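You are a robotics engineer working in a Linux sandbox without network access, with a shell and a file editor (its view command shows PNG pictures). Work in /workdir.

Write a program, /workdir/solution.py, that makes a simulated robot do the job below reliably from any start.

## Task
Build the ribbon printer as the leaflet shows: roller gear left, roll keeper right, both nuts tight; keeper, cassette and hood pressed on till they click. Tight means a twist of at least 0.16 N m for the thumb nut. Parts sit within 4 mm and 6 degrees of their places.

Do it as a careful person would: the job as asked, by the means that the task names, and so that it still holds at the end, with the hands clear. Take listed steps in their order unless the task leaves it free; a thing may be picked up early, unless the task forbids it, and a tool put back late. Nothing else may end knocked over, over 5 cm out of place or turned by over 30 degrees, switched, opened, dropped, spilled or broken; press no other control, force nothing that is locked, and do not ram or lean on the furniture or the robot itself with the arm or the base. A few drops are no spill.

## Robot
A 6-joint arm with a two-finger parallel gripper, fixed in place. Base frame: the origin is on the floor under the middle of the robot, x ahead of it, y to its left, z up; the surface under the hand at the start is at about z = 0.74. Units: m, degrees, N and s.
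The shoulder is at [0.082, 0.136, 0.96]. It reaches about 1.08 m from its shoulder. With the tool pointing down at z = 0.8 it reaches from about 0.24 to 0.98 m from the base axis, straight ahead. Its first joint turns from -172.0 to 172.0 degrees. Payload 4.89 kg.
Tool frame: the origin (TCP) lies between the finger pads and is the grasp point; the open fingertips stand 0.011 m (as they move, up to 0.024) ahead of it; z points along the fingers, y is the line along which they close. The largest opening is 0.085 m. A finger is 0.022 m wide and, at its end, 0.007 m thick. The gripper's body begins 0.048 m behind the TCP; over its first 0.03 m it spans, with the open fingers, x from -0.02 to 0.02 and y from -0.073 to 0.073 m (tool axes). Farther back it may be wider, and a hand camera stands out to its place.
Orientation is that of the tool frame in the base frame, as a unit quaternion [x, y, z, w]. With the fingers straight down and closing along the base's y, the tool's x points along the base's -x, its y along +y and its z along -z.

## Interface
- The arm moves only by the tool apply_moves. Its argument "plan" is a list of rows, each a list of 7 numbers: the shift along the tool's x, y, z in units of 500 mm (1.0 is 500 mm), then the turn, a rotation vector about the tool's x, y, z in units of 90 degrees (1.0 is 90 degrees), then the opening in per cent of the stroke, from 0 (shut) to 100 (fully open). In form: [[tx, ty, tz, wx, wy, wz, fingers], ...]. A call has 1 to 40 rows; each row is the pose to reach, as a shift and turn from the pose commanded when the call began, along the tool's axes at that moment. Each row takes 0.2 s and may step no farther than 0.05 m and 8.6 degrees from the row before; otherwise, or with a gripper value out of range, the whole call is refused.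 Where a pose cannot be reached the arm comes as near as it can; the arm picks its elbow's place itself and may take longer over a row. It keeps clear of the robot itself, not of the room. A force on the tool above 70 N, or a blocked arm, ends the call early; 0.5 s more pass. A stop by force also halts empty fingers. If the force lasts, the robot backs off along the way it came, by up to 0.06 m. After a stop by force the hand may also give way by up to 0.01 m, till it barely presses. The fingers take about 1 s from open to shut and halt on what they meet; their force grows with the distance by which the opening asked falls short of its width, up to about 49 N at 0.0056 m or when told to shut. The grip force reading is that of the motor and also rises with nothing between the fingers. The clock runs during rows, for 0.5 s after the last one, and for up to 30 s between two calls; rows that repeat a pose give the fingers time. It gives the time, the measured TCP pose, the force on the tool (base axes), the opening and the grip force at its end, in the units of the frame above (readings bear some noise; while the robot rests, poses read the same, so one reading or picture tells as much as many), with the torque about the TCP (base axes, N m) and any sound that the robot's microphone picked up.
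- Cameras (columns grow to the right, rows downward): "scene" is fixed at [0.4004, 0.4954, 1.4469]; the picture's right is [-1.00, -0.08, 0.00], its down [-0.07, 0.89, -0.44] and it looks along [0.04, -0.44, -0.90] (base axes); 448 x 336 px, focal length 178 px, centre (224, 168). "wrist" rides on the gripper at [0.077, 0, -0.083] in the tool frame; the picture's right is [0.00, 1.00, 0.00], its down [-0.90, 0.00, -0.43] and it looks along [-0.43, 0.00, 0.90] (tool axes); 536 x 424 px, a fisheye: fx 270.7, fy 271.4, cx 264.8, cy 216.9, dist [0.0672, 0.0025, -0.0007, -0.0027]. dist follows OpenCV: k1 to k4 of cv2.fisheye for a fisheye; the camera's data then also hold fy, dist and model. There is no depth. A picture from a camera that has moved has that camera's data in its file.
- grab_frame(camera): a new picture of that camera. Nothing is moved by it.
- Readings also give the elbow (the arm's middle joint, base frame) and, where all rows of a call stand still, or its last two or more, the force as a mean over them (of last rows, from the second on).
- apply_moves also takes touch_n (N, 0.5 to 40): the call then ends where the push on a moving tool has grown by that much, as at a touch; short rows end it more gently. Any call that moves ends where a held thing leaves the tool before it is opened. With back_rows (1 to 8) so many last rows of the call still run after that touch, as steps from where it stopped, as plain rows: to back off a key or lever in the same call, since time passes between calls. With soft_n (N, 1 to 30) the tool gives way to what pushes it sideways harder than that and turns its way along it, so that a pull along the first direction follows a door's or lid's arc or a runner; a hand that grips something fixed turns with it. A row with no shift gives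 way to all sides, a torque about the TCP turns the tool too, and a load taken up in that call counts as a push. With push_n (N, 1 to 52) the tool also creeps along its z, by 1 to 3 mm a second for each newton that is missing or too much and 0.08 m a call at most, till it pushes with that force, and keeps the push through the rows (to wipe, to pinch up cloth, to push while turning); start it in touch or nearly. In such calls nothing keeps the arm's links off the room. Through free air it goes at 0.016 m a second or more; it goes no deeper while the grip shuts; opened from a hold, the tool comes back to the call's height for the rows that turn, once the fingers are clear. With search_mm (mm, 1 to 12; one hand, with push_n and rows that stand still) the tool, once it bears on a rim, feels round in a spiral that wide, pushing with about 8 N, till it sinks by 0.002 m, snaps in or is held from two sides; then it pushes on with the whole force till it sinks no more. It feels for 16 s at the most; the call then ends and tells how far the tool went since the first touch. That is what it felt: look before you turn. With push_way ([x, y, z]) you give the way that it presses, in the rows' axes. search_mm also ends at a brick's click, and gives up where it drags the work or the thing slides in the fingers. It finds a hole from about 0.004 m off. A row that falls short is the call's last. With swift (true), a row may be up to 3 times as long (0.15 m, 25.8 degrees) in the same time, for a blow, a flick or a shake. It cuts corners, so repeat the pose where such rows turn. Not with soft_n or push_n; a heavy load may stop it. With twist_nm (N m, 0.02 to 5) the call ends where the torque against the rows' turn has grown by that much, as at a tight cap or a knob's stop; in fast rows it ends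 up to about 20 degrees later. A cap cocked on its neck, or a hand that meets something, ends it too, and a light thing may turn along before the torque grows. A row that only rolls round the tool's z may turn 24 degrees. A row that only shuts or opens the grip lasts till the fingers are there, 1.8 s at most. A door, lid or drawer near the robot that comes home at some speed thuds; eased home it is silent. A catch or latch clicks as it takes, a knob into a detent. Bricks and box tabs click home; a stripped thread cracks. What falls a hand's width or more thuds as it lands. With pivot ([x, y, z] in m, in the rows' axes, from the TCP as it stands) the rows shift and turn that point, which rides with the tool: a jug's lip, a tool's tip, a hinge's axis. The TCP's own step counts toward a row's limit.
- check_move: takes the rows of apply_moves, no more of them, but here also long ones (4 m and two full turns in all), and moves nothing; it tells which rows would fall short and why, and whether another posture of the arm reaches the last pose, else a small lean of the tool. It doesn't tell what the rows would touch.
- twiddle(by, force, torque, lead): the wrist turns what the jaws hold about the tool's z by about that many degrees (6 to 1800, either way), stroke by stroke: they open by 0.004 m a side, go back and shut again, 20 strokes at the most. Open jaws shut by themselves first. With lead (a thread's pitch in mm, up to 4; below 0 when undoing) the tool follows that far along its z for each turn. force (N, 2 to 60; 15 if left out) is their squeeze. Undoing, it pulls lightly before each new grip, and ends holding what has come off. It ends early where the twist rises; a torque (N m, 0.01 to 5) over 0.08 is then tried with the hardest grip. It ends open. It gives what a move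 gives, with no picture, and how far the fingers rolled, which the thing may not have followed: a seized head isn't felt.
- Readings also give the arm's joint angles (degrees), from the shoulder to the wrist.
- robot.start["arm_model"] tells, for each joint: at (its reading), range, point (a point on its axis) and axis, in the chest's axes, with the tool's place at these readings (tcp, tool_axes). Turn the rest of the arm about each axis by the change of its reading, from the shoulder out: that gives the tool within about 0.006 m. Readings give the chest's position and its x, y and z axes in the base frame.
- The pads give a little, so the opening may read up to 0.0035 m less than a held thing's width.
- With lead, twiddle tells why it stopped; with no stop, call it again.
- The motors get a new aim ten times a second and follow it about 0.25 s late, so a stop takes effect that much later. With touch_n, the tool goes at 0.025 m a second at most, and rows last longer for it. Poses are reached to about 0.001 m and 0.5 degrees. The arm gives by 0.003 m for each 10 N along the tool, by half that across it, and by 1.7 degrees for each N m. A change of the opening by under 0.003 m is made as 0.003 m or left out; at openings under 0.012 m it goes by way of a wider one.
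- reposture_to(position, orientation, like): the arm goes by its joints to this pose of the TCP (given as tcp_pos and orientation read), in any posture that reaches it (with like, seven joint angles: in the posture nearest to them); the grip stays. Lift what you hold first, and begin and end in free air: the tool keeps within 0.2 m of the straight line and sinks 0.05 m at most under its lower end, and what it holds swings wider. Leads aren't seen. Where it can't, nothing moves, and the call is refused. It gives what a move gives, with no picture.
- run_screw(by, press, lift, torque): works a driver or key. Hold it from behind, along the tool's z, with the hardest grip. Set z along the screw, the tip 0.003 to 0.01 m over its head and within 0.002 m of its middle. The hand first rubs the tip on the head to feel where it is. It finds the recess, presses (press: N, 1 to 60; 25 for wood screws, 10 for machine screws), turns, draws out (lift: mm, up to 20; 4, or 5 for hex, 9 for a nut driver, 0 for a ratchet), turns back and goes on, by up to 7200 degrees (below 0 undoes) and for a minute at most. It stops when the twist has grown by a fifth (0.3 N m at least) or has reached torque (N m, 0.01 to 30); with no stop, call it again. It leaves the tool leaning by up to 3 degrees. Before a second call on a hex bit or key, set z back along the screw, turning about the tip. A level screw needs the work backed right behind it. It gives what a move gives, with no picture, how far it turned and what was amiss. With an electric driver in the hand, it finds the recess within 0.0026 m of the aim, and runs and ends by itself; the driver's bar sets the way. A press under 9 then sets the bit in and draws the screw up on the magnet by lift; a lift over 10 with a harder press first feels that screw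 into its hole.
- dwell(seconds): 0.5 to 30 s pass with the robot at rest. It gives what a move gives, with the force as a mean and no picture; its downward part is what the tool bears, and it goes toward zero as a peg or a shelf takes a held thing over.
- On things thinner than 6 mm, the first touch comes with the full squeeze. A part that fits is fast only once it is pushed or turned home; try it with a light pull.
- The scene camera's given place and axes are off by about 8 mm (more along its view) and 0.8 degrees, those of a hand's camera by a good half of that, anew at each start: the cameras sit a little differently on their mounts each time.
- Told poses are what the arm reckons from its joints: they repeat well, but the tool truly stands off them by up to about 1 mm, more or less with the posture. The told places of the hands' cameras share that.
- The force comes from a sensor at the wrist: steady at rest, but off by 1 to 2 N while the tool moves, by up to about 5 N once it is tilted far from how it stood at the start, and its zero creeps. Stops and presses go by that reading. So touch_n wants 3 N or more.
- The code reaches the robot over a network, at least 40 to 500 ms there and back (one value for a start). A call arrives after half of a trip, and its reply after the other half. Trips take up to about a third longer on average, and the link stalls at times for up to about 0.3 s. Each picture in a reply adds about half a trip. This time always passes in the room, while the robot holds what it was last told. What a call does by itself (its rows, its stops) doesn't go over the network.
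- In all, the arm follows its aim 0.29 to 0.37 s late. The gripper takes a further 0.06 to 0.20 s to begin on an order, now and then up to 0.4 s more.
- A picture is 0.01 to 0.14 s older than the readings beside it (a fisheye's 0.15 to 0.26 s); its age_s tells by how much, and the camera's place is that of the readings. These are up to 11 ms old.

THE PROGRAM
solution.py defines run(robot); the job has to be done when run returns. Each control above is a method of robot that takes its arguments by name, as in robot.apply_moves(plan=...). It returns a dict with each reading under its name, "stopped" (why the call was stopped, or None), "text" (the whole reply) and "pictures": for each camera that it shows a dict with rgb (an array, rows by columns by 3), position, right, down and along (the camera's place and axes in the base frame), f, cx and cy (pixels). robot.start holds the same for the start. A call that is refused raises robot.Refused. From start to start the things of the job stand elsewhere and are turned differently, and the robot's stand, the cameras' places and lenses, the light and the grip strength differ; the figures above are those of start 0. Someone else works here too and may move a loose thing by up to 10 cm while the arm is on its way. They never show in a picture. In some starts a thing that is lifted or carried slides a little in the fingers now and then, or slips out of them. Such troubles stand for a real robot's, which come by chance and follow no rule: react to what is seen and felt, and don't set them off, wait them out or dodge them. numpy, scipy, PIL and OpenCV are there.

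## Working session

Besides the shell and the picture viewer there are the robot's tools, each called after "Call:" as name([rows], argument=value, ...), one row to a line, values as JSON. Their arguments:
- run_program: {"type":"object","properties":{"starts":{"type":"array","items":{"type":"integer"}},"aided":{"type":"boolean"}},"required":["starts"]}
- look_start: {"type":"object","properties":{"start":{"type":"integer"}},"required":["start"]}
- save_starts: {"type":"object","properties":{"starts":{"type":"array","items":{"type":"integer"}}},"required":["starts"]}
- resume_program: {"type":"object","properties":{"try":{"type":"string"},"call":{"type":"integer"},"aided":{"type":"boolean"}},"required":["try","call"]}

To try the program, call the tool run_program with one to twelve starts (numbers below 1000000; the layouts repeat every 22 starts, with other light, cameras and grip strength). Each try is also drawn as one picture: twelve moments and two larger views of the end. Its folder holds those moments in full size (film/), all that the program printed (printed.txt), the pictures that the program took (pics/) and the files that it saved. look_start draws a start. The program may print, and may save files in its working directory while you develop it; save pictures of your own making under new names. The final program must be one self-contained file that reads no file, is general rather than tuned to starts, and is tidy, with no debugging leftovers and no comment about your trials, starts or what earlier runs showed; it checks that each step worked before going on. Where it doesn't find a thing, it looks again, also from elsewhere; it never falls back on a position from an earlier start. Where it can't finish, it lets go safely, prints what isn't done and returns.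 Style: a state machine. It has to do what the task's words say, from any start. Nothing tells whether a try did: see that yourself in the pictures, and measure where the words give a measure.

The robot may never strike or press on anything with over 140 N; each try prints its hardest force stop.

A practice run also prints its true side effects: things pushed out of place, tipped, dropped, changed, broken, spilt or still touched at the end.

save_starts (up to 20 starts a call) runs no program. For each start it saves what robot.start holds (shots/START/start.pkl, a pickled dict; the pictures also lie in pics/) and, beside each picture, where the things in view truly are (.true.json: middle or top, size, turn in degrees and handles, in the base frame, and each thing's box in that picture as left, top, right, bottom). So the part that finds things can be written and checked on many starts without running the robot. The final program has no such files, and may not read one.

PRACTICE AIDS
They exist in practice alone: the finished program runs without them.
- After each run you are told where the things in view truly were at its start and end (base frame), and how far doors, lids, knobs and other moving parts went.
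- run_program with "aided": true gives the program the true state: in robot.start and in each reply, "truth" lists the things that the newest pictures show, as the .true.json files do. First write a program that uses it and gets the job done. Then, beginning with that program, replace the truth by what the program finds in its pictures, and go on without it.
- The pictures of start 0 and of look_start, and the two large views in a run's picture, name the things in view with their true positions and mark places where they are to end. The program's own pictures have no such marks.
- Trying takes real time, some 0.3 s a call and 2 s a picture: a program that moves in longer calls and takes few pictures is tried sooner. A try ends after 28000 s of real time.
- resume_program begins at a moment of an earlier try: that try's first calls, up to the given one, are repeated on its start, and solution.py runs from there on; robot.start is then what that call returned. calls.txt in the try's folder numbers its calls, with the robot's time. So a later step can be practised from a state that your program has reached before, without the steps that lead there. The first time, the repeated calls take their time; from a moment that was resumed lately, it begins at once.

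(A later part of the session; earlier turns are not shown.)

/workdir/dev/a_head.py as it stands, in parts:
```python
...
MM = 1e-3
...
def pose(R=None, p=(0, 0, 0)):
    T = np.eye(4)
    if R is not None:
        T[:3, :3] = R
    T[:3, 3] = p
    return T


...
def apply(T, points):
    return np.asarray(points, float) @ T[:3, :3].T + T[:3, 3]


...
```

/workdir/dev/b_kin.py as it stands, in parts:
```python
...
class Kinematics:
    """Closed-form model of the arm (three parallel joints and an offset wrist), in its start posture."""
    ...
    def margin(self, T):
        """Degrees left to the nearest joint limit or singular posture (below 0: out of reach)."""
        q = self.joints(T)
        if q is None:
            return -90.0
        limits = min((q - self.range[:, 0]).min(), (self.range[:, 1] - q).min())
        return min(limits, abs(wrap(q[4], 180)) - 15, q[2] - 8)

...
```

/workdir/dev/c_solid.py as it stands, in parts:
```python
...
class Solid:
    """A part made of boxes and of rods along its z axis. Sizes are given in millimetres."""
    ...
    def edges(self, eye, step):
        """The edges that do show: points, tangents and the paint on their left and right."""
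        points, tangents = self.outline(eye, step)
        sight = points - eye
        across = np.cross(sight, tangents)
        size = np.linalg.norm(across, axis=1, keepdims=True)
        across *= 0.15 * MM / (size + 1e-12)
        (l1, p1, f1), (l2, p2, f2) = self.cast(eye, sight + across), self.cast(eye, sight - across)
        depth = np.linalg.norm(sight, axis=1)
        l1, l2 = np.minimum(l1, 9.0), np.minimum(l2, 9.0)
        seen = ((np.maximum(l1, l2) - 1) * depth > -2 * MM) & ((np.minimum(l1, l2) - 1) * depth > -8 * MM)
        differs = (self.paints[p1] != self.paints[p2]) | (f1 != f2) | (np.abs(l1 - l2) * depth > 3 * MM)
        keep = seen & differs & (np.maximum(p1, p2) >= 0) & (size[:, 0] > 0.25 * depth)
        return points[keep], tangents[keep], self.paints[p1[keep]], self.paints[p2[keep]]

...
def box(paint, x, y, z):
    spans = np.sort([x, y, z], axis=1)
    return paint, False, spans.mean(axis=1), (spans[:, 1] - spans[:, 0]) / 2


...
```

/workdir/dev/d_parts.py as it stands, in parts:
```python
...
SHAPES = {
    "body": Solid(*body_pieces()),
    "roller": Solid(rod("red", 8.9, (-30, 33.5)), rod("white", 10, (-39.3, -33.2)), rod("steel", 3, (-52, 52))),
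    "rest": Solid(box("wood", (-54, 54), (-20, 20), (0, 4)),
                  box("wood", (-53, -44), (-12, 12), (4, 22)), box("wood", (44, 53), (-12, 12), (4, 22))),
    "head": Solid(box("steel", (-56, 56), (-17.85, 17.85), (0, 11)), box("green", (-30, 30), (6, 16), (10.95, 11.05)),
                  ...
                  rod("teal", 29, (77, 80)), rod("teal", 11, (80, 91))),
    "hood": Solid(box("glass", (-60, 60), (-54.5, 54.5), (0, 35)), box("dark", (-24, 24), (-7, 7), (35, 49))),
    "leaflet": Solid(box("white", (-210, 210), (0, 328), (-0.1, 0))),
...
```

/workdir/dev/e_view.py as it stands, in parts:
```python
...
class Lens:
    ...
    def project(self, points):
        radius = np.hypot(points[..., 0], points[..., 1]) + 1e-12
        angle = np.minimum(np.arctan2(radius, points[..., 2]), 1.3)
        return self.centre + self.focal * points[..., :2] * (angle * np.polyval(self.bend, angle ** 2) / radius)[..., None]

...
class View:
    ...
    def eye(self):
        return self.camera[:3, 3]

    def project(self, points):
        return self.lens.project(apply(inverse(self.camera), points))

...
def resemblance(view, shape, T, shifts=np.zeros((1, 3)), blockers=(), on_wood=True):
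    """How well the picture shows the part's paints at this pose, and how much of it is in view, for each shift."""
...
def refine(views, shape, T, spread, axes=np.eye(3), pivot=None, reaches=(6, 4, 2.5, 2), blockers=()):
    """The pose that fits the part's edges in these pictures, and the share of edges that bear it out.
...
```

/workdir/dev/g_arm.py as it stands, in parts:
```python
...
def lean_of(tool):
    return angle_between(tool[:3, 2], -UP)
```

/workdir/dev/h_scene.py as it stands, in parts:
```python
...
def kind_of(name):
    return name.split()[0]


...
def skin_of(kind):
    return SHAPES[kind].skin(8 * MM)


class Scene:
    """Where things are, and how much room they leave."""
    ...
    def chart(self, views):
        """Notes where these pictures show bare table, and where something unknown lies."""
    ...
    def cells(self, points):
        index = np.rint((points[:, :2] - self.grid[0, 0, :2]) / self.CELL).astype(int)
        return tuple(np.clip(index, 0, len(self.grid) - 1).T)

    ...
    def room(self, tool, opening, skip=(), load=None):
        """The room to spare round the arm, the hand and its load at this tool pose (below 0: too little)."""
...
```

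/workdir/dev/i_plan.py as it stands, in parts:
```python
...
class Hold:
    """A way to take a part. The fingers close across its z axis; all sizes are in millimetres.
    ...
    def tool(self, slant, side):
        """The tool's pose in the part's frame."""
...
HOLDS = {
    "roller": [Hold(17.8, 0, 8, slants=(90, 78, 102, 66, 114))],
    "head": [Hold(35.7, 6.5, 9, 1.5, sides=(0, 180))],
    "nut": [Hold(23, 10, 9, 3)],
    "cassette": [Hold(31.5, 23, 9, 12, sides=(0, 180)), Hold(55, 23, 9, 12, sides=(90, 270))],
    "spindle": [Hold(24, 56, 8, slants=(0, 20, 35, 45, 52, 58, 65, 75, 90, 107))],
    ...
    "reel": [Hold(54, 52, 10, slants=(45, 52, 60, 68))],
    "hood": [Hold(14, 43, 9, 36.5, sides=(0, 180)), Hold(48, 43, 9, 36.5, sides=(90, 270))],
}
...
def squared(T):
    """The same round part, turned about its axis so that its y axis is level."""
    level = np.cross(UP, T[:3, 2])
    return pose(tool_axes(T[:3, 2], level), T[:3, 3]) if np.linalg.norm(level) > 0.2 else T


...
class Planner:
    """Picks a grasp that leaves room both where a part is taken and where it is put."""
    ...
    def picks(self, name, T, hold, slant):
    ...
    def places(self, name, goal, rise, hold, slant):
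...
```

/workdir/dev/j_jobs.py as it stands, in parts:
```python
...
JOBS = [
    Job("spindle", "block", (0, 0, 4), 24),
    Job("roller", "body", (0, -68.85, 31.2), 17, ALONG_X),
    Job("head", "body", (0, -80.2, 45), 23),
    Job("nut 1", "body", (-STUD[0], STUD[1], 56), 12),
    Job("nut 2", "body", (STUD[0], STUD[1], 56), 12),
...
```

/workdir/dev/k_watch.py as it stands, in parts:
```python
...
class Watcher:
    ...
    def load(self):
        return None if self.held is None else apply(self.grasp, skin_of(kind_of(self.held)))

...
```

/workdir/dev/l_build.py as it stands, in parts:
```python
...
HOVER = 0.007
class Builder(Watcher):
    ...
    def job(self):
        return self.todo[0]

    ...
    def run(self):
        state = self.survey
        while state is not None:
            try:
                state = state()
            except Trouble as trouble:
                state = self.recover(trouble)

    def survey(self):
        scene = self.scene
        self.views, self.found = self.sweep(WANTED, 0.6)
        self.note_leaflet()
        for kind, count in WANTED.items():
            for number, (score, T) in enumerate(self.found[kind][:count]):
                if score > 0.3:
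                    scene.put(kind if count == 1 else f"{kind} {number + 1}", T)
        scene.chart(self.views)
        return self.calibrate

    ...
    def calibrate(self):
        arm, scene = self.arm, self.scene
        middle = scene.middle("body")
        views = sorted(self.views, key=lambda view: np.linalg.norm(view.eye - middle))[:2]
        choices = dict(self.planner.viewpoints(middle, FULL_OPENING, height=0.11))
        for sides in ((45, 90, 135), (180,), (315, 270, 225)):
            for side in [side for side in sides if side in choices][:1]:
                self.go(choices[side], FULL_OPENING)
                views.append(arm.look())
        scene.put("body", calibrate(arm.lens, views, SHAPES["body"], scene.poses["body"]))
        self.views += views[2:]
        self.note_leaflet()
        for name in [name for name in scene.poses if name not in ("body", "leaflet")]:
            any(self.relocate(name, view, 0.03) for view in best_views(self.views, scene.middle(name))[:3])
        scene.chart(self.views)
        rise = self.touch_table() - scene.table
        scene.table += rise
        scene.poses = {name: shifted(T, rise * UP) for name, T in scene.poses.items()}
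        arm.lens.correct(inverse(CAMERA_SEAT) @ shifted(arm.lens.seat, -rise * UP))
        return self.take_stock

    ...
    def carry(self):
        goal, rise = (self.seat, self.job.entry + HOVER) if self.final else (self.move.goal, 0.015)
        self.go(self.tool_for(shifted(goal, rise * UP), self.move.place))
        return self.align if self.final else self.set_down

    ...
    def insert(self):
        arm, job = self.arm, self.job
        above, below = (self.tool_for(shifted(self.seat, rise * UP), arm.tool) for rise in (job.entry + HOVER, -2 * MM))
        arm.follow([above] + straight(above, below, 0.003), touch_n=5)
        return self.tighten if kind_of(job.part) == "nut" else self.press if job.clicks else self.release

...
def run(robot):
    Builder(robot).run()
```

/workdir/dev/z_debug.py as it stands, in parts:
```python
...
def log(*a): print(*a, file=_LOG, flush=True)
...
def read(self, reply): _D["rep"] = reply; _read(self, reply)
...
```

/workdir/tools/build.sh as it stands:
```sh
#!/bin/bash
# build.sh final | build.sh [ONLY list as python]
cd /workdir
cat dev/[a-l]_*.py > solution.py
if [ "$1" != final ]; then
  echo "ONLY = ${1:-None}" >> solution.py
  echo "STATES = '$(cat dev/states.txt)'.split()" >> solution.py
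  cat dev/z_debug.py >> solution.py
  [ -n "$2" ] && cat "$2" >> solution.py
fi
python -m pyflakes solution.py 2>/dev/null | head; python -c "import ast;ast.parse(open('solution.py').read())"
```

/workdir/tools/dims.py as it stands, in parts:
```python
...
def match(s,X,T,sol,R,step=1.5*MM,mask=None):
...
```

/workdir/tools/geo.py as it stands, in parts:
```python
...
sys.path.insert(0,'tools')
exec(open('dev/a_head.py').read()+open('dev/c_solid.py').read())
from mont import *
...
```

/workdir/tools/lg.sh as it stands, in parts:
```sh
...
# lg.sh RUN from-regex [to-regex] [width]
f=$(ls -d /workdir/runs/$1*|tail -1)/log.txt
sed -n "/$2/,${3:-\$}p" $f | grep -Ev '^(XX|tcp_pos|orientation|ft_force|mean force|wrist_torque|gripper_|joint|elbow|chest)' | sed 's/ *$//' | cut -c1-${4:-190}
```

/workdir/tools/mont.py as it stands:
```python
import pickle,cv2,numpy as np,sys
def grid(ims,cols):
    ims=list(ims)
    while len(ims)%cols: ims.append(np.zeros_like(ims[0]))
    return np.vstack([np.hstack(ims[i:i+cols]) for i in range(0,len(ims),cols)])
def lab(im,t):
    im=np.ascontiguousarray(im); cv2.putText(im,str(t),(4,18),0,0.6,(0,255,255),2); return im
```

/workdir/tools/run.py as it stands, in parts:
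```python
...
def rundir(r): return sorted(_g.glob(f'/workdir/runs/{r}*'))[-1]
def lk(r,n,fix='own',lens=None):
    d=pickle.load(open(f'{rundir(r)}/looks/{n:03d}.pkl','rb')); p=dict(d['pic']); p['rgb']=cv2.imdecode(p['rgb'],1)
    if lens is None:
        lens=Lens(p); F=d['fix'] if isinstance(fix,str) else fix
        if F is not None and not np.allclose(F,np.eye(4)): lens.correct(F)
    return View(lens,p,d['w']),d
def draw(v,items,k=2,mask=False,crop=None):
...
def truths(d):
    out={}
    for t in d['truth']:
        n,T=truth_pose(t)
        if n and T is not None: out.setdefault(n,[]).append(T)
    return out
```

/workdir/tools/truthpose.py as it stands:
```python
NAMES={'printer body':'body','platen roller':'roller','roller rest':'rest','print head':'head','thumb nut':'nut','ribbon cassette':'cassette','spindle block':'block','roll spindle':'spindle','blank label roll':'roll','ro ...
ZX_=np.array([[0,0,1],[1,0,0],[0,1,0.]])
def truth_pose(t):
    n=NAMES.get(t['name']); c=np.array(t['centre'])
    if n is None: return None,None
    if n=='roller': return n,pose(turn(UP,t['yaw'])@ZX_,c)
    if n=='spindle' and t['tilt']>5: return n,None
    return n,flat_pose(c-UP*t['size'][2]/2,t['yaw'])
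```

View /workdir/out/a.png

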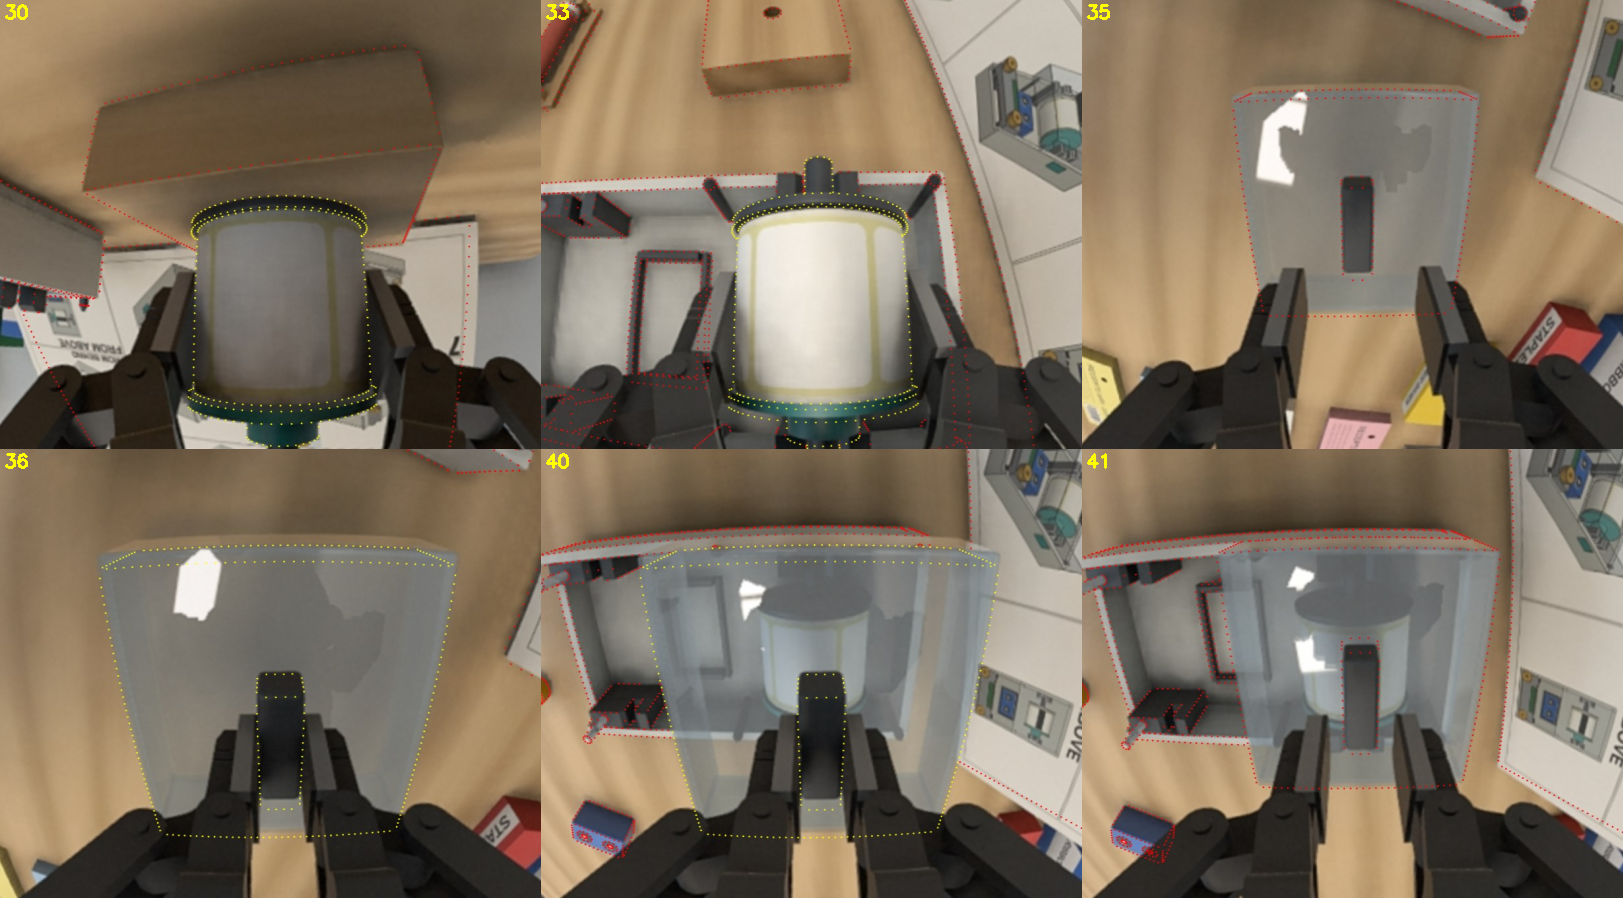

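```bash
cd /workdir; cat > /tmp/t4.py <<'EOF'
exec(open('/workdir/tools/run.py').read())
ims=[]
for n in (35,36):
    v,d=lk('014',n); tr=truths(d); T=tr['hood'][0]
    print([ (t['centre'],t['size'],t['yaw']) for t in d['truth'] if t['name']=='roll hood'], d['poses'].get('hood',np.eye(4))[:3,3], (d['poses']['body']-tr['body'][0])[:3,3] if 'body' in tr else '')
    im=draw(v,[(SHAPES['hood'],T)],k=3,crop=(120,420,100,390)); ims.append(np.clip((im.astype(float)-60)*2.0,0,255).astype(np.uint8))
    for p in ((0,0,35),(30,30,35),(60,0,17),(-50,0,35)): 
        for sg in (1,-1):
            u=v.project(apply(T,np.array(p)*MM*(sg,1,1))).astype(int); print(p,sg,np.round(v.tones[u[1],u[0]],2),end='; ')
        print()
cv2.imwrite('/workdir/out/a.png',grid(ims,2))
EOF
python /tmp/t4.py
```

```text
[([0.825, -0.474, 0.764], [0.12, 0.109, 0.049], -77.0)] [ 0.825 -0.473  0.74 ] [-0.001  0.001  0.   ]
(0, 0, 35) 1 [-0.83 -0.22  0.32]; (0, 0, 35) -1 [-0.83 -0.22  0.32]; 
(30, 30, 35) 1 [ 0.01 -0.16  0.23]; (30, 30, 35) -1 [-0.13 -0.18  0.25]; 
(60, 0, 17) 1 [ 0.08 -0.2   0.25]; (60, 0, 17) -1 [-0.18 -0.04  0.05]; 
(-50, 0, 35) 1 [-0.19 -0.18  0.26]; (-50, 0, 35) -1 [ 0.09 -0.2   0.25]; 
[([0.825, -0.474, 0.765], [0.12, 0.109, 0.049], -77.0)] [ 0.825 -0.477  0.738] [-0.001  0.001  0.   ]
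(0, 0, 35) 1 [-1.52 -0.25  0.35]; (0, 0, 35) -1 [-1.52 -0.25  0.35]; 
(30, 30, 35) 1 [-1.77 -0.13  0.21]; (30, 30, 35) -1 [-0.11 -0.19  0.26]; 
(60, 0, 17) 1 [ 0.16 -0.2   0.24]; (60, 0, 17) -1 [-0.12 -0.   -0.01]; 
(-50, 0, 35) 1 [-0.1  -0.19  0.27]; (-50, 0, 35) -1 [ 0.15 -0.2   0.26]; 
```

View /workdir/out/a.png

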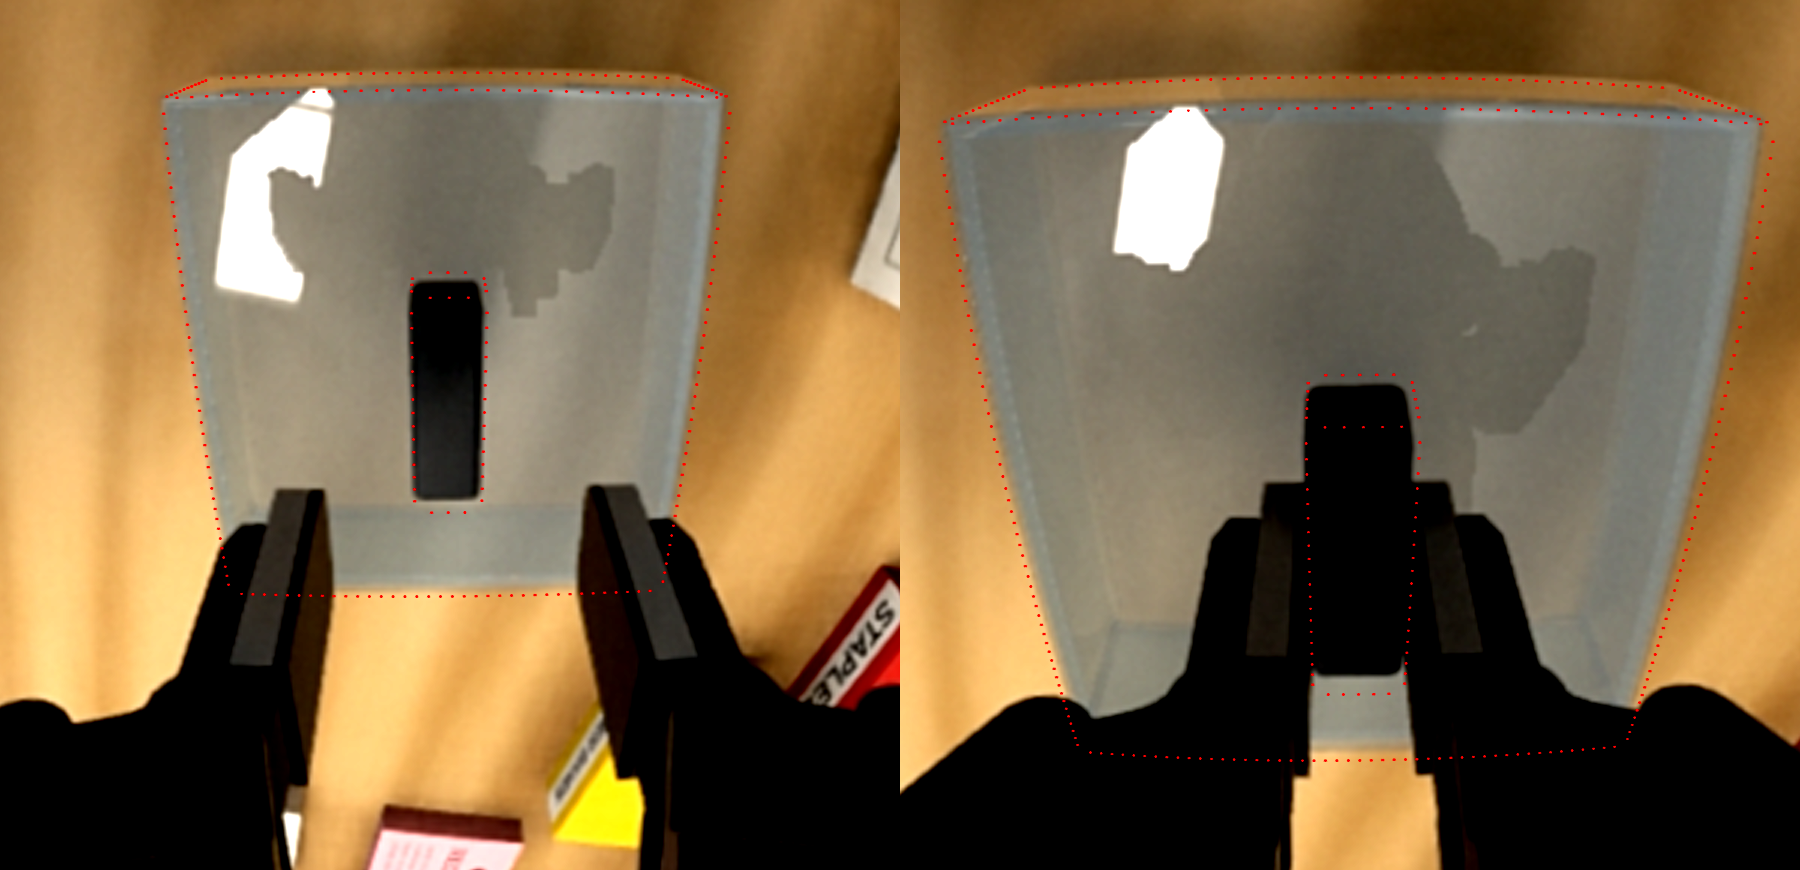

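```bash
cd /workdir; python - <<'EOF'
p='dev/d_parts.py'; s=open(p).read()
s=s.replace('''    "hood": Solid(box("glass", (-60, 60), (-54.5, 54.5), (0, 35)), box("dark", (-24, 24), (-7, 7), (35, 49))),''',
'''    "hood": Solid(box("none", (-60, 60), (-54.5, 54.5), (0, 34.8)), box("glass", (-59.4, 59.4), (-53.9, 53.9), (34.8, 35)),
                  box("dark", (-22, 22), (-6.9, 6.9), (35, 49))),''')
open(p,'w').write(s)
p='dev/c_solid.py'; s=open(p).read()
s=s.replace("keep = seen & differs & (np.maximum(p1, p2) >= 0) & (size[:, 0] > 0.25 * depth)","painted = (self.paints[p1] != \"none\") | (self.paints[p2] != \"none\")\n        keep = seen & differs & painted & (size[:, 0] > 0.25 * depth)")
open(p,'w').write(s)
p='dev/i_plan.py'; s=open(p).read()
s=s.replace("Hold(48, 43, 9, 36.5, sides=(90, 270))","Hold(44, 43, 9, 36.5, sides=(90, 270))")
open(p,'w').write(s)
EOF
cat > /tmp/t4.py <<'EOF'
exec(open('/workdir/tools/run.py').read())
for n in (4,35,36):
    v,d=lk('014',n,fix=lk('014',35)[1]['fix']); tr=truths(d); T=tr['hood'][0]
    for dx in (-4,0,4):
        F,s=refine([v],SHAPES['hood'],T@pose(None,(dx*MM,0,0)),(5,5,.7,0,0,4)); print(n,dx,np.round((F-T)[:3,3]*1000,1),round(s,2),np.round(resemblance(v,SHAPES['hood'],F,on_wood=False)[0],2))
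EOF
python /tmp/t4.py; tools/build.sh
```

```text
4 -4 [-2.5  1.3  0.2] 0.91 [0.78]
4 0 [-2.4  1.2  0.1] 0.9 [0.78]
4 4 [-2.4  1.2  0.1] 0.91 [0.78]
35 -4 [-0.8  1.3 -0.1] 0.96 [0.86]
35 0 [-0.8  1.2 -0.1] 0.96 [0.86]
35 4 [-0.8  1.2 -0.1] 0.96 [0.86]
36 -4 [-0.8  1.3 -1.2] 0.92 [0.78]
36 0 [-0.8  1.3 -1.1] 0.91 [0.78]
36 4 [-0.3 -0.9 -1.3] 0.67 [0.8]
```

Call:
run_program(starts=[1,4,6,10,11,17], aided=true)

```text
start 1: the program ran to its end; ended at 622 s after 145 calls; force stops 0; side effects: lp keeper is still touched; picture: runs/015_start1/film.png
truly, at the start (base frame, m): printer body middle [0.487, 0.654, 0.774], turned 9.0 degrees; roll spindle middle [0.295, 0.474, 0.792], turned 135.0 degrees; blank label roll middle [0.174, 0.784, 0.764], turned -39.0 degrees; platen roller middle [0.337, 0.595, 0.759], turned 23.0 degrees; print head middle [0.627, 0.461, 0.745], turned 142.0 degrees; roll keeper middle [0.203, 0.617, 0.747], turned 125.0 degrees; ribbon cassette middle [0.397, 0.486, 0.756], turned 17.0 degrees; roll hood middle [0.694, 0.63, 0.764], turned 153.0 degrees; thumb nut middle [0.76, 0.465, 0.747], turned -164.0 degrees; thumb nut middle [0.764, 0.516, 0.747], turned -41.0 degrees; roller rest middle [0.337, 0.596, 0.751], turned 23.0 degrees; spindle block middle [0.32, 0.71, 0.754], turned 0.0 degrees
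truly, at the end (base frame, m): printer body middle [0.486, 0.653, 0.774], turned 9.0 degrees; roll spindle middle [0.32, 0.709, 0.796], turned 147.0 degrees; blank label roll middle [0.319, 0.709, 0.795], turned -51.0 degrees; platen roller middle [0.497, 0.585, 0.771], turned 9.0 degrees; print head middle [0.5, 0.574, 0.79], turned 9.0 degrees; roll keeper middle [0.319, 0.71, 0.862], turned 117.0 degrees; ribbon cassette middle [0.491, 0.628, 0.764], turned 9.0 degrees; roll hood middle [0.694, 0.63, 0.764], turned 153.0 degrees; thumb nut middle [0.454, 0.559, 0.803], turned -175.0 degrees; thumb nut middle [0.547, 0.574, 0.803], turned -46.0 degrees; spindle block middle [0.32, 0.71, 0.754], turned 0.0 degrees; roller rest middle [0.337, 0.596, 0.751], turned 24.0 degrees; leaflet middle [0.47, 0.906, 0.873], turned 3.0 degrees
the spindle isn't where it was

start 4: the program ran to its end; ended at 743 s after 214 calls; force stops 0; side effects: none; picture: runs/015_start4/film.png
truly, at the start (base frame, m): printer body middle [0.534, 0.627, 0.774], turned -2.0 degrees; roll spindle middle [0.245, 0.676, 0.792], turned 101.0 degrees; blank label roll middle [0.202, 0.491, 0.764], turned 138.0 degrees; platen roller middle [0.363, 0.534, 0.759], turned 35.0 degrees; print head middle [0.618, 0.376, 0.745], turned -83.0 degrees; roll keeper middle [0.212, 0.586, 0.747], turned -16.0 degrees; ribbon cassette middle [0.758, 0.514, 0.756], turned -93.0 degrees; roll hood middle [0.7, 0.664, 0.764], turned -5.0 degrees; thumb nut middle [0.677, 0.573, 0.747], turned -172.0 degrees; thumb nut middle [0.808, 0.557, 0.747], turned 23.0 degrees; roller rest middle [0.363, 0.534, 0.751], turned 35.0 degrees; spindle block middle [0.37, 0.66, 0.754],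 turned 0.0 degrees
truly, at the end (base frame, m): printer body middle [0.534, 0.627, 0.774], turned -2.0 degrees; roll spindle middle [0.535, 0.675, 0.784], turned 88.0 degrees; blank label roll middle [0.536, 0.675, 0.783], turned 88.0 degrees; platen roller middle [0.53, 0.558, 0.771], turned -2.0 degrees; print head middle [0.531, 0.547, 0.79], turned -2.0 degrees; roll keeper middle [0.567, 0.674, 0.784], turned 88.0 degrees; ribbon cassette middle [0.533, 0.601, 0.764], turned -2.0 degrees; roll hood middle [0.536, 0.678, 0.81], turned -2.0 degrees; thumb nut middle [0.483, 0.541, 0.803], turned 174.0 degrees; thumb nut middle [0.577, 0.537, 0.803], turned 13.0 degrees; spindle block middle [0.37, 0.66, 0.754], turned 0.0 degrees; leaflet middle [0.477, 0.855, 0.873], turned -1.0 degrees; roller rest middle [0.362, 0.535, 0.751], turned 35.0 degrees; staple carton middle [0.81, 0.85, 0.755], turned -6.0 degrees; rubber band carton middle [0.86, 0.782, 0.753], turned -3.0 degrees; ribbon carton middle [0.815, 0.93, 0.785], turned 3.0 degrees

start 6: the program ran to its end; ended at 682 s after 177 calls; force stops 0; side effects: lp keeper is still touched; picture: runs/015_start6/film.png
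truly, at the start (base frame, m): printer body middle [0.573, 0.629, 0.774], turned -21.0 degrees; roll spindle middle [0.272, 0.653, 0.792], turned 82.0 degrees; blank label roll middle [0.294, 0.795, 0.764], turned -56.0 degrees; platen roller middle [0.398, 0.512, 0.759], turned -12.0 degrees; print head middle [0.599, 0.436, 0.745], turned 50.0 degrees; roll keeper middle [0.264, 0.55, 0.747], turned 171.0 degrees; ribbon cassette middle [0.77, 0.442, 0.756], turned 162.0 degrees; roll hood middle [0.851, 0.626, 0.764], turned -96.0 degrees; thumb nut middle [0.731, 0.593, 0.747], turned -45.0 degrees; thumb nut middle [0.818, 0.513, 0.747], turned 166.0 degrees; roller rest middle [0.398, 0.513, 0.751], turned -12.0 degrees; spindle block middle [0.42, 0.66, 0.754], turned 0.0 degrees
truly, at the end (base frame, m): printer body middle [0.573, 0.629, 0.774], turned -21.0 degrees; roll spindle middle [0.42, 0.659, 0.796], turned 73.0 degrees; blank label roll middle [0.42, 0.659, 0.795], turned -74.0 degrees; print head middle [0.544, 0.554, 0.79], turned -20.0 degrees; roll keeper middle [0.421, 0.658, 0.862], turned 158.0 degrees; ribbon cassette middle [0.563, 0.604, 0.764], turned 159.0 degrees; roll hood middle [0.851, 0.626, 0.764], turned -96.0 degrees; thumb nut middle [0.497, 0.563, 0.803], turned -43.0 degrees; thumb nut middle [0.585, 0.53, 0.803], turned 165.0 degrees; spindle block middle [0.42, 0.659, 0.754], turned 0.0 degrees; roller rest middle [0.398, 0.513, 0.751], turned -12.0 degrees; leaflet middle [0.582, 0.866, 0.873], turned 0.0 degrees
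the spindle isn't where it was

start 10: the program ran to its end; ended at 663 s after 152 calls; force stops 0; side effects: lp keeper is still touched; picture: runs/015_start10/film.png
truly, at the start (base frame, m): printer body middle [0.655, 0.451, 0.774], turned -12.0 degrees; roll spindle middle [0.525, 0.378, 0.792], turned 178.0 degrees; blank label roll middle [0.341, 0.52, 0.764], turned 150.0 degrees; platen roller middle [0.437, 0.286, 0.759], turned -1.0 degrees; print head middle [0.599, 0.273, 0.745], turned 20.0 degrees; roll keeper middle [0.378, 0.355, 0.747], turned -88.0 degrees; ribbon cassette middle [0.883, 0.198, 0.756], turned 40.0 degrees; roll hood middle [0.896, 0.43, 0.764], turned -2.0 degrees; thumb nut middle [0.776, 0.364, 0.747], turned -134.0 degrees; thumb nut middle [0.817, 0.183, 0.747], turned 40.0 degrees
truly, at the end (base frame, m): printer body middle [0.654, 0.451, 0.774], turned -12.0 degrees; roll spindle middle [0.47, 0.51, 0.796], turned -170.0 degrees; blank label roll middle [0.47, 0.51, 0.795], turned 140.0 degrees; platen roller middle [0.639, 0.384, 0.771], turned -12.0 degrees; print head middle [0.637, 0.373, 0.79], turned -12.0 degrees; roll keeper middle [0.47, 0.51, 0.862], turned -71.0 degrees; ribbon cassette middle [0.649, 0.426, 0.764], turned 168.0 degrees; roll hood middle [0.896, 0.43, 0.764], turned -2.0 degrees; thumb nut middle [0.589, 0.375, 0.803], turned -165.0 degrees; thumb nut middle [0.681, 0.355, 0.803], turned 34.0 degrees; spindle block middle [0.47, 0.51, 0.754], turned 0.0 degrees; leaflet middle [0.632, 0.711, 0.873], turned 0.0 degrees; roller rest middle [0.437, 0.287, 0.751], turned -1.0 degrees
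the spindle isn't where it was

start 11: the program ran to its end; ended at 133 s after 38 calls; force stops 0; side effects: none; picture: runs/015_start11/film.png
truly, at the start (base frame, m): printer body middle [0.386, 0.7, 0.774], turned 7.0 degrees; roll spindle middle [0.07, 0.471, 0.792], turned -172.0 degrees; blank label roll middle [0.109, 0.841, 0.764], turned -57.0 degrees; platen roller middle [0.297, 0.493, 0.759], turned 14.0 degrees; print head middle [0.426, 0.482, 0.745], turned 30.0 degrees; roll keeper middle [0.055, 0.724, 0.747], turned 152.0 degrees; ribbon cassette middle [0.542, 0.509, 0.756], turned -124.0 degrees; roll hood middle [0.623, 0.704, 0.764], turned -77.0 degrees; thumb nut middle [0.713, 0.566, 0.747], turned -80.0 degrees; thumb nut middle [0.647, 0.572, 0.747], turned -13.0 degrees
truly, at the end (base frame, m): printer body middle [0.386, 0.7, 0.774], turned 7.0 degrees; roll spindle middle [0.219, 0.709, 0.796], turned -178.0 degrees; blank label roll middle [0.109, 0.841, 0.764], turned -57.0 degrees; platen roller middle [0.297, 0.493, 0.759], turned 14.0 degrees; print head middle [0.426, 0.482, 0.745], turned 30.0 degrees; roll keeper middle [0.055, 0.724, 0.747], turned 152.0 degrees; ribbon cassette middle [0.542, 0.509, 0.756], turned -124.0 degrees; roll hood middle [0.623, 0.704, 0.764], turned -77.0 degrees; thumb nut middle [0.713, 0.566, 0.747], turned -80.0 degrees; thumb nut middle [0.647, 0.572, 0.747], turned -13.0 degrees; spindle block middle [0.22, 0.71, 0.754], turned 0.0 degrees; roller rest middle [0.297, 0.493, 0.751], turned 14.0 degrees; leaflet middle [0.38, 0.924, 0.873], turned 0.0 degrees
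no grasp for the roller

start 17: the program ran to its end; ended at 701 s after 195 calls; force stops 0; side effects: none; picture: runs/015_start17/film.png
truly, at the start (base frame, m): printer body middle [0.571, 0.568, 0.774], turned -1.0 degrees; roll spindle middle [0.429, 0.437, 0.792], turned -24.0 degrees; blank label roll middle [0.303, 0.74, 0.764], turned -67.0 degrees; platen roller middle [0.42, 0.516, 0.759], turned 4.0 degrees; print head middle [0.562, 0.407, 0.745], turned -20.0 degrees; roll keeper middle [0.284, 0.527, 0.747], turned 141.0 degrees; ribbon cassette middle [0.758, 0.477, 0.756], turned -50.0 degrees; roll hood middle [0.755, 0.634, 0.764], turned 7.0 degrees; roller rest middle [0.42, 0.516, 0.751], turned 4.0 degrees; spindle block middle [0.42, 0.61, 0.754], turned 0.0 degrees
truly, at the end (base frame, m): printer body middle [0.571, 0.567, 0.774], turned -1.0 degrees; roll spindle middle [0.572, 0.616, 0.784], turned -91.0 degrees; blank label roll middle [0.572, 0.616, 0.783], turned -91.0 degrees; platen roller middle [0.569, 0.499, 0.771], turned -1.0 degrees; print head middle [0.57, 0.487, 0.79], turned -1.0 degrees; roll keeper middle [0.604, 0.615, 0.784], turned 89.0 degrees; ribbon cassette middle [0.57, 0.541, 0.764], turned -2.0 degrees; roll hood middle [0.572, 0.618, 0.81], turned -1.0 degrees; thumb nut middle [0.522, 0.48, 0.803], turned -114.0 degrees; thumb nut middle [0.616, 0.478, 0.803], turned -144.0 degrees; spindle block middle [0.42, 0.61, 0.754], turned 0.0 degrees; roller rest middle [0.42, 0.517, 0.751], turned 4.0 degrees; leaflet middle [0.58, 0.824, 0.873], turned 0.0 degrees; staple carton middle [0.86, 0.8, 0.755], turned -6.0 degrees; rubber band carton middle [0.91, 0.732, 0.753],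 turned -3.0 degrees; ribbon carton middle [0.865, 0.88, 0.785], turned 3.0 degrees
```

```bash
cd /workdir; cat > tools/sm.py <<'EOF'
import sys,glob,re
# sm.py RUN [starts]: one line per job with the notable numbers
for d in sorted(glob.glob(f'/workdir/runs/{sys.argv[1]}_*'),key=lambda d:int(d.split('start')[-1])):
    if len(sys.argv)>2 and d.split('start')[-1] not in sys.argv[2].split(','): continue
    print('==',d.split('/')[-1]); state=part=None; row=[]; look=0
    def flush():
        global row
        if row: print('  ',part,' '.join(row))
        row=[]
    for l in open(d+'/log.txt'):
        l=l.rstrip()
        if l.startswith('END'): flush(); print('  ',l[:l.index(']')+1]); break
        if not l.startswith(' '):
            w=l.split(' ',1); 
            if w[0] in('Traceback',) or 'Error' in w[0]: row.append(l[:150]); continue
            if w[0]=='recover': row.append(f'!![{look}] '+l[8:]); continue
            if len(w)<2: continue
            if w[1]!=part: flush(); part=w[1]
            state=w[0]; 
            if state not in 'survey calibrate take_stock plan reach take carry align insert tighten press release verify finish'.split(): row.append('<'+state+'>')
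            continue
        t=l.split()
        if not t: continue
        if t[0]=='look': look=t[1]
        elif t[0]=='fit':
            m=re.match(r'\s+fit (.*) (\d\.\d+) \[(.*?)\]\[(.*?)\]',l); n,s=m[1],float(m[2]); dd=sum(float(x)**2 for x in m[3].split())**.5; a=sum(float(x)**2 for x in m[4].split())**.5
            if state not in('calibrate','take_stock') and (s<0.45 or dd>2): row.append(f'{state[:3]}[{look}]:{n}={s:.2f}/{dd:.1f}mm')
        elif t[0]=='grasp':
            m=re.findall(r'\[(.*?)\]',l); dd=sum(float(x)**2 for x in m[0].split())**.5; a=sum(float(x)**2 for x in m[1].split())**.5
            if t[1]!='True' or dd>1 or a>1.5: row.append(f'G[{look}]{"" if t[1]=="True" else "LOST"}{dd:.1f}mm/{a:.1f}')
        elif t[0]=='above': row.append(f'{state[:3]}={t[2]}')
        elif t[0]=='cost':
            if float(t[1])>5 or t[-1]!='True': row.append(f'cost{t[1]}/lean{t[3]}'+('' if t[-1]=='True' else '/via'))
        elif t[0]=='cpu':
            if float(t[1])>15 and state!='survey': row.append(f'cpu-{state}{t[1]}')
        elif t[0]=='table': row.append(' '.join(t))
        elif t[0]=='NOTE': row.append('{'+' '.join(t[1:])+'}')
        elif re.match(r'\d+s$',t[0]):
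            if 'stopped' in l and 'TOUCH' not in l: row.append('STOP:'+l[l.index('stopped'):][:70])
            elif 'TOUCH' in l and state not in('insert','calibrate','set_down'): row.append(f'touch-{state}')
            h=re.search(r"\['.*?'\]",l)
            if h: row.append(h[0].replace("'",''))
            if t[1]=='twidd': row.append('tw'+re.search(r"rolled': ([-\d]+)",l)[1]+('*' if 'rose' in l else ''))
    else: flush()
EOF
python tools/sm.py 015
```

```text
== 015_start1
   spindle table 0.7401 seat [71.0 0.5 -78.3] ins=-0.5
   roller ins=-0.0
   head ins=0.1 ver[26]:head=0.42/3.1mm
   nut 1 ins=4.8 tw1050 tw900 tw200* tig=3.1
   nut 2 ins=4.6 tw1050 tw900 tw230* tig=0.1
   cassette ins=1.8 [snap] pre=-1.6
   roll ins=0.9 ver[48]:roll=0.80/2.0mm
   keeper ali[52]:spindle=0.16/3.8mm !![52] keeper the spindle isn't where it was
   END 622.1 left ['keeper', 'reel', 'hood']
== 015_start4
   spindle table 0.74 seat [80.5 0.2 -83.7] ins=-0.4
   roller ins=-0.8
   head G[24]1.1mm/0.8 ins=-0.0
   nut 1 ins=4.7 tw1050 tw900 tw238* tig=2.2
   nut 2 cost3.2/lean12/12/via <set_down> ins=4.4 tw1060 tw900 tw200* tig=1.3
   cassette tak[45]:cassette=0.44/0.6mm G[48]0.7mm/1.9 G[49]0.7mm/1.8 ins=1.4 [snap] pre=-0.6
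   roll ins=1.0 ver[56]:roll=0.74/2.6mm
   keeper ali[61]:spindle=0.43/0.4mm ins=2.1 [snap] pre=-0.9
   reel cost8.8/lean68/22 tak[64]:reel=0.29/0.2mm G[65]1.3mm/0.1 ins=-0.4
   hood ins=8.4 [snap] pre=-1.2 ver[75]:hood=0.33/2.0mm
   END 742.6 left []
== 015_start6
   spindle table 0.7399 seat [72.4 -0.4 -78.1] ins=-0.6
   roller ins=-0.4
   head ins=0.1
   nut 1 ins=4.6 tw1050 tw900 tw203* tig=1.6
   nut 2 cost3.2/lean12/12/via <set_down> ins=4.5 tw1060 tw900 tw224* tig=1.6
   cassette rea[48]:cassette=0.01/1.8mm ins=2.0 [snap] pre=-3.0
   roll ins=0.5
   keeper ali[64]:spindle=0.25/1.3mm !![64] keeper the spindle isn't where it was
   END 681.1 left ['keeper', 'reel', 'hood']
== 015_start10
   spindle table 0.7399 seat [74.4 -0.7 -86.8] ins=-1.0
   roller tak[17]:roller=0.40/0.7mm ins=-0.7
   head ins=-0.3
   nut 1 ins=4.4 tw1050 tw900 tw239* tig=-0.1
   nut 2 ins=4.3 tw1050 tw900 tw201* tig=2.4
   cassette ins=1.7 [snap] pre=-3.6
   roll ins=1.0 ver[52]:roll=0.81/2.1mm
   keeper ali[56]:spindle=0.00/3.4mm !![56] keeper the spindle isn't where it was
   END 662.1 left ['keeper', 'reel', 'hood']
== 015_start11
   spindle table 0.7405 seat [81.4 1.6 -91.7] ali[13]:block=0.40/0.4mm ali[14]:block=0.41/0.4mm ali[15]:block=0.42/0.1mm ins=-0.7 ver[16]:block=0.42/0.2mm
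   roller !![16] roller no grasp for the roller
   END 133.0 left ['roller', 'head', 'nut 1', 'nut 2', 'cassette', 'roll', 'keeper', 'reel', 'hood']
== 015_start17
   spindle table 0.74 seat [79.4 -0.1 -93.1] ali[13]:block=0.43/0.4mm ali[15]:block=0.44/0.2mm ins=-0.5 ver[16]:block=0.44/0.1mm
   roller tak[18]:roller=0.39/1.0mm ins=-0.0
   head ins=-0.1
   nut 1 ins=4.2 tw1050 tw900 tw237* tig=2.3
   nut 2 ins=4.5 tw1050 tw900 tw200* tig=2.2
   cassette G[42]1.2mm/0.7 ali[43]:body=0.40/0.9mm ins=1.7 [snap] pre=-0.2
   roll ins=2.1
   keeper ins=2.2 [snap] pre=-0.5
   reel cost7.7/lean60/30 rea[58]:reel=0.40/1.5mm tak[59]:reel=0.24/0.3mm G[61]1.8mm/0.6 ins=-0.9 ver[62]:reel=0.42/1.5mm
   hood ins=9.6 [snap] pre=0.5 ver[68]:hood=0.40/1.7mm
   END 700.6 left []
```

```bash
cd /workdir; cat > tools/mk.py <<'EOF'
import sys,glob; sys.path.insert(0,'/workdir/tools')
from mont import *
# mk.py crop cols scale RUN:START:n,n ...
c=[int(x)*2 for x in sys.argv[1].split(',')] if sys.argv[1]!='-' else [0,1072,0,848]; k=float(sys.argv[3]); ims=[]
for a in sys.argv[4:]:
    r,s,ns=a.split(':'); d=glob.glob(f'/workdir/runs/{r}_start{s}')[-1]
    ims+=[lab(cv2.resize(cv2.imread(f'{d}/looks/{int(n):03d}.jpg')[c[2]:c[3],c[0]:c[1]],None,fx=k,fy=k,interpolation=cv2.INTER_AREA if k<1 else cv2.INTER_CUBIC),f'{s}:{n}') for n in ns.split(',')]
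cv2.imwrite('/workdir/out/a.png',grid(ims,int(sys.argv[2])))
EOF
python tools/mk.py 110,420,100,400 4 0.7 015:1:52,26,48 015:10:56 015:6:48 015:17:59,67,68
```

```text
(no output)
```

View /workdir/out/a.png

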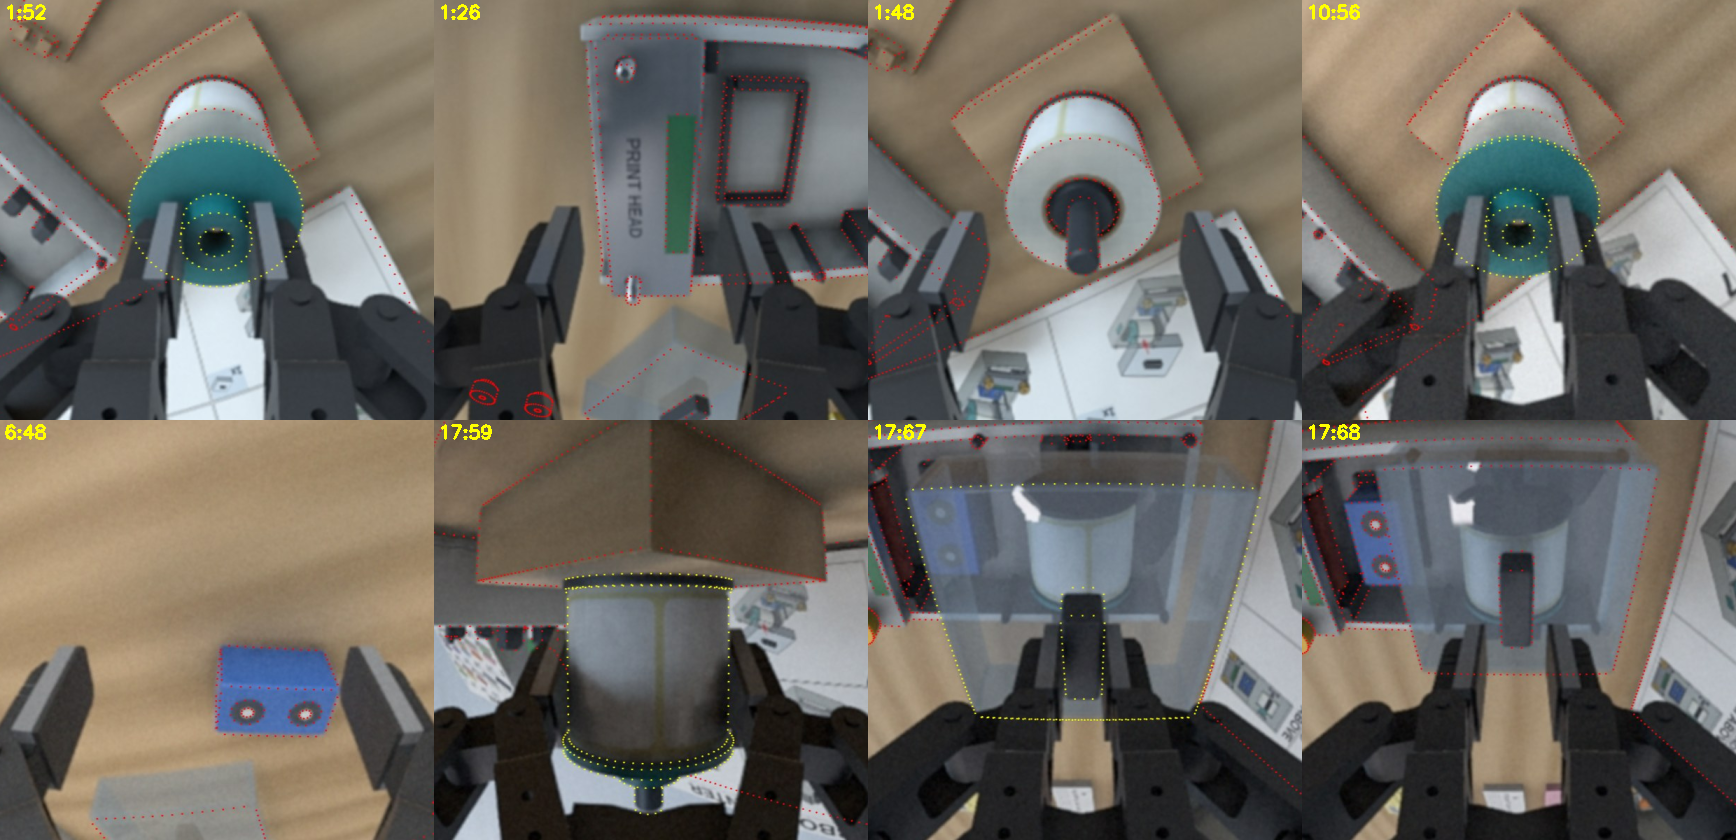

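```bash
cd /workdir; cat >> tools/run.py <<'EOF'
def scene_of(r,n):
    """scene as it was at look n (chart rebuilt from the first looks)"""
    s=int(rundir(r).split('start')[-1]); st=pickle.load(open(f'/workdir/shots/{s%22}/start.pkl','rb'))
    v,d=lk(r,n); sc=Scene(Kinematics(st),d['table']); V=[]
    log=open(rundir(r)+'/log.txt').read(); m=len(re.findall(r'^   look',log[:log.index('take_stock')],re.M))
    sc.poses=dict(lk(r,m+1)[1]['poses']); sc.chart([lk(r,k,lens=v.lens)[0] for k in range(1,m)]); sc.poses=dict(d['poses'])
    return sc,Planner(sc)
def mapimg(sc,marks=(),k=3):
    im=np.zeros(sc.bare.shape+(3,),np.uint8)+40; im[sc.seen]=(60,60,160); im[sc.bare]=(120,170,200); im[sc.to_clutter==0]=(0,0,255)
    im=cv2.resize(im,None,fx=k,fy=k,interpolation=cv2.INTER_NEAREST)
    def px(P): return (((P[:,:2]-sc.grid[0,0,:2])/sc.CELL+0.5)*k)[:,::-1].astype(int)
    for n,T in sc.poses.items():
        for u in px(apply(T,skin_of(kind_of(n)))): cv2.circle(im,tuple(u),0,(200,80,0),-1)
        cv2.putText(im,n,tuple(px(T[None,:3,3])[0]),0,0.4,(0,0,0))
    for p in marks: cv2.circle(im,tuple(px(np.array([p]))[0]),3,(0,255,0),-1)
    c=px(sc.model.base[None])[0]; cv2.circle(im,tuple(c),int(0.92/sc.CELL*k),(255,255,255),1)
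    ys,xs=np.nonzero(cv2.resize(sc.bare.astype(np.uint8),None,fx=k,fy=k)); return im[max(0,ys.min()-20):ys.max()+20,max(0,xs.min()-20):xs.max()+20][::-1,::-1].copy()
EOF
cat > /tmp/t5.py <<'EOF'
exec(open('/workdir/tools/run.py').read())
sc,pl=scene_of('015_start11',16); job=JOBS[1]; T=squared(sc.poses['roller']); G=squared(sc.poses['body']@job.seat); h=HOLDS['roller'][0]
for sl in h.slants: print(sl,list(pl.picks('roller',T,h,sl)),list(pl.places('roller',G,job.entry+HOVER,h,sl)))
for side in h.sides:
    t=T@h.tool(90,side)
    if lean_of(t)<1: 
        print('pick',sc.room(t,0.026,('roller',)),sc.model.margin(t),sc.to_clutter[sc.cells(t[None,:3,3])])
        for n in sc.poses: print(n,round(sc.room(t,0.026,('roller',n))*1000,1),end='; ')
cv2.imwrite('/workdir/out/a.png',mapimg(sc))
EOF
python /tmp/t5.py
```

```text
66 [] []
-66 [] []
78 [] []
-78 [0, 15, 345] []
-90 [0, 15, 345] []
90 [165, 180, 195] []
102 [165, 180, 195] []
-102 [0, 15, 345] []
-114 [0] []
114 [180] []
pick 0.0070450357532588805 30.93195841083383 [0.242]
leaflet 7.0; body 7.0; roller 7.0; head 7.0; nut 1 7.0; nut 2 7.0; cassette 7.0; roll 7.0; keeper 7.0; hood 7.0; block 7.0; rest 11.1; spindle 7.0; 
```

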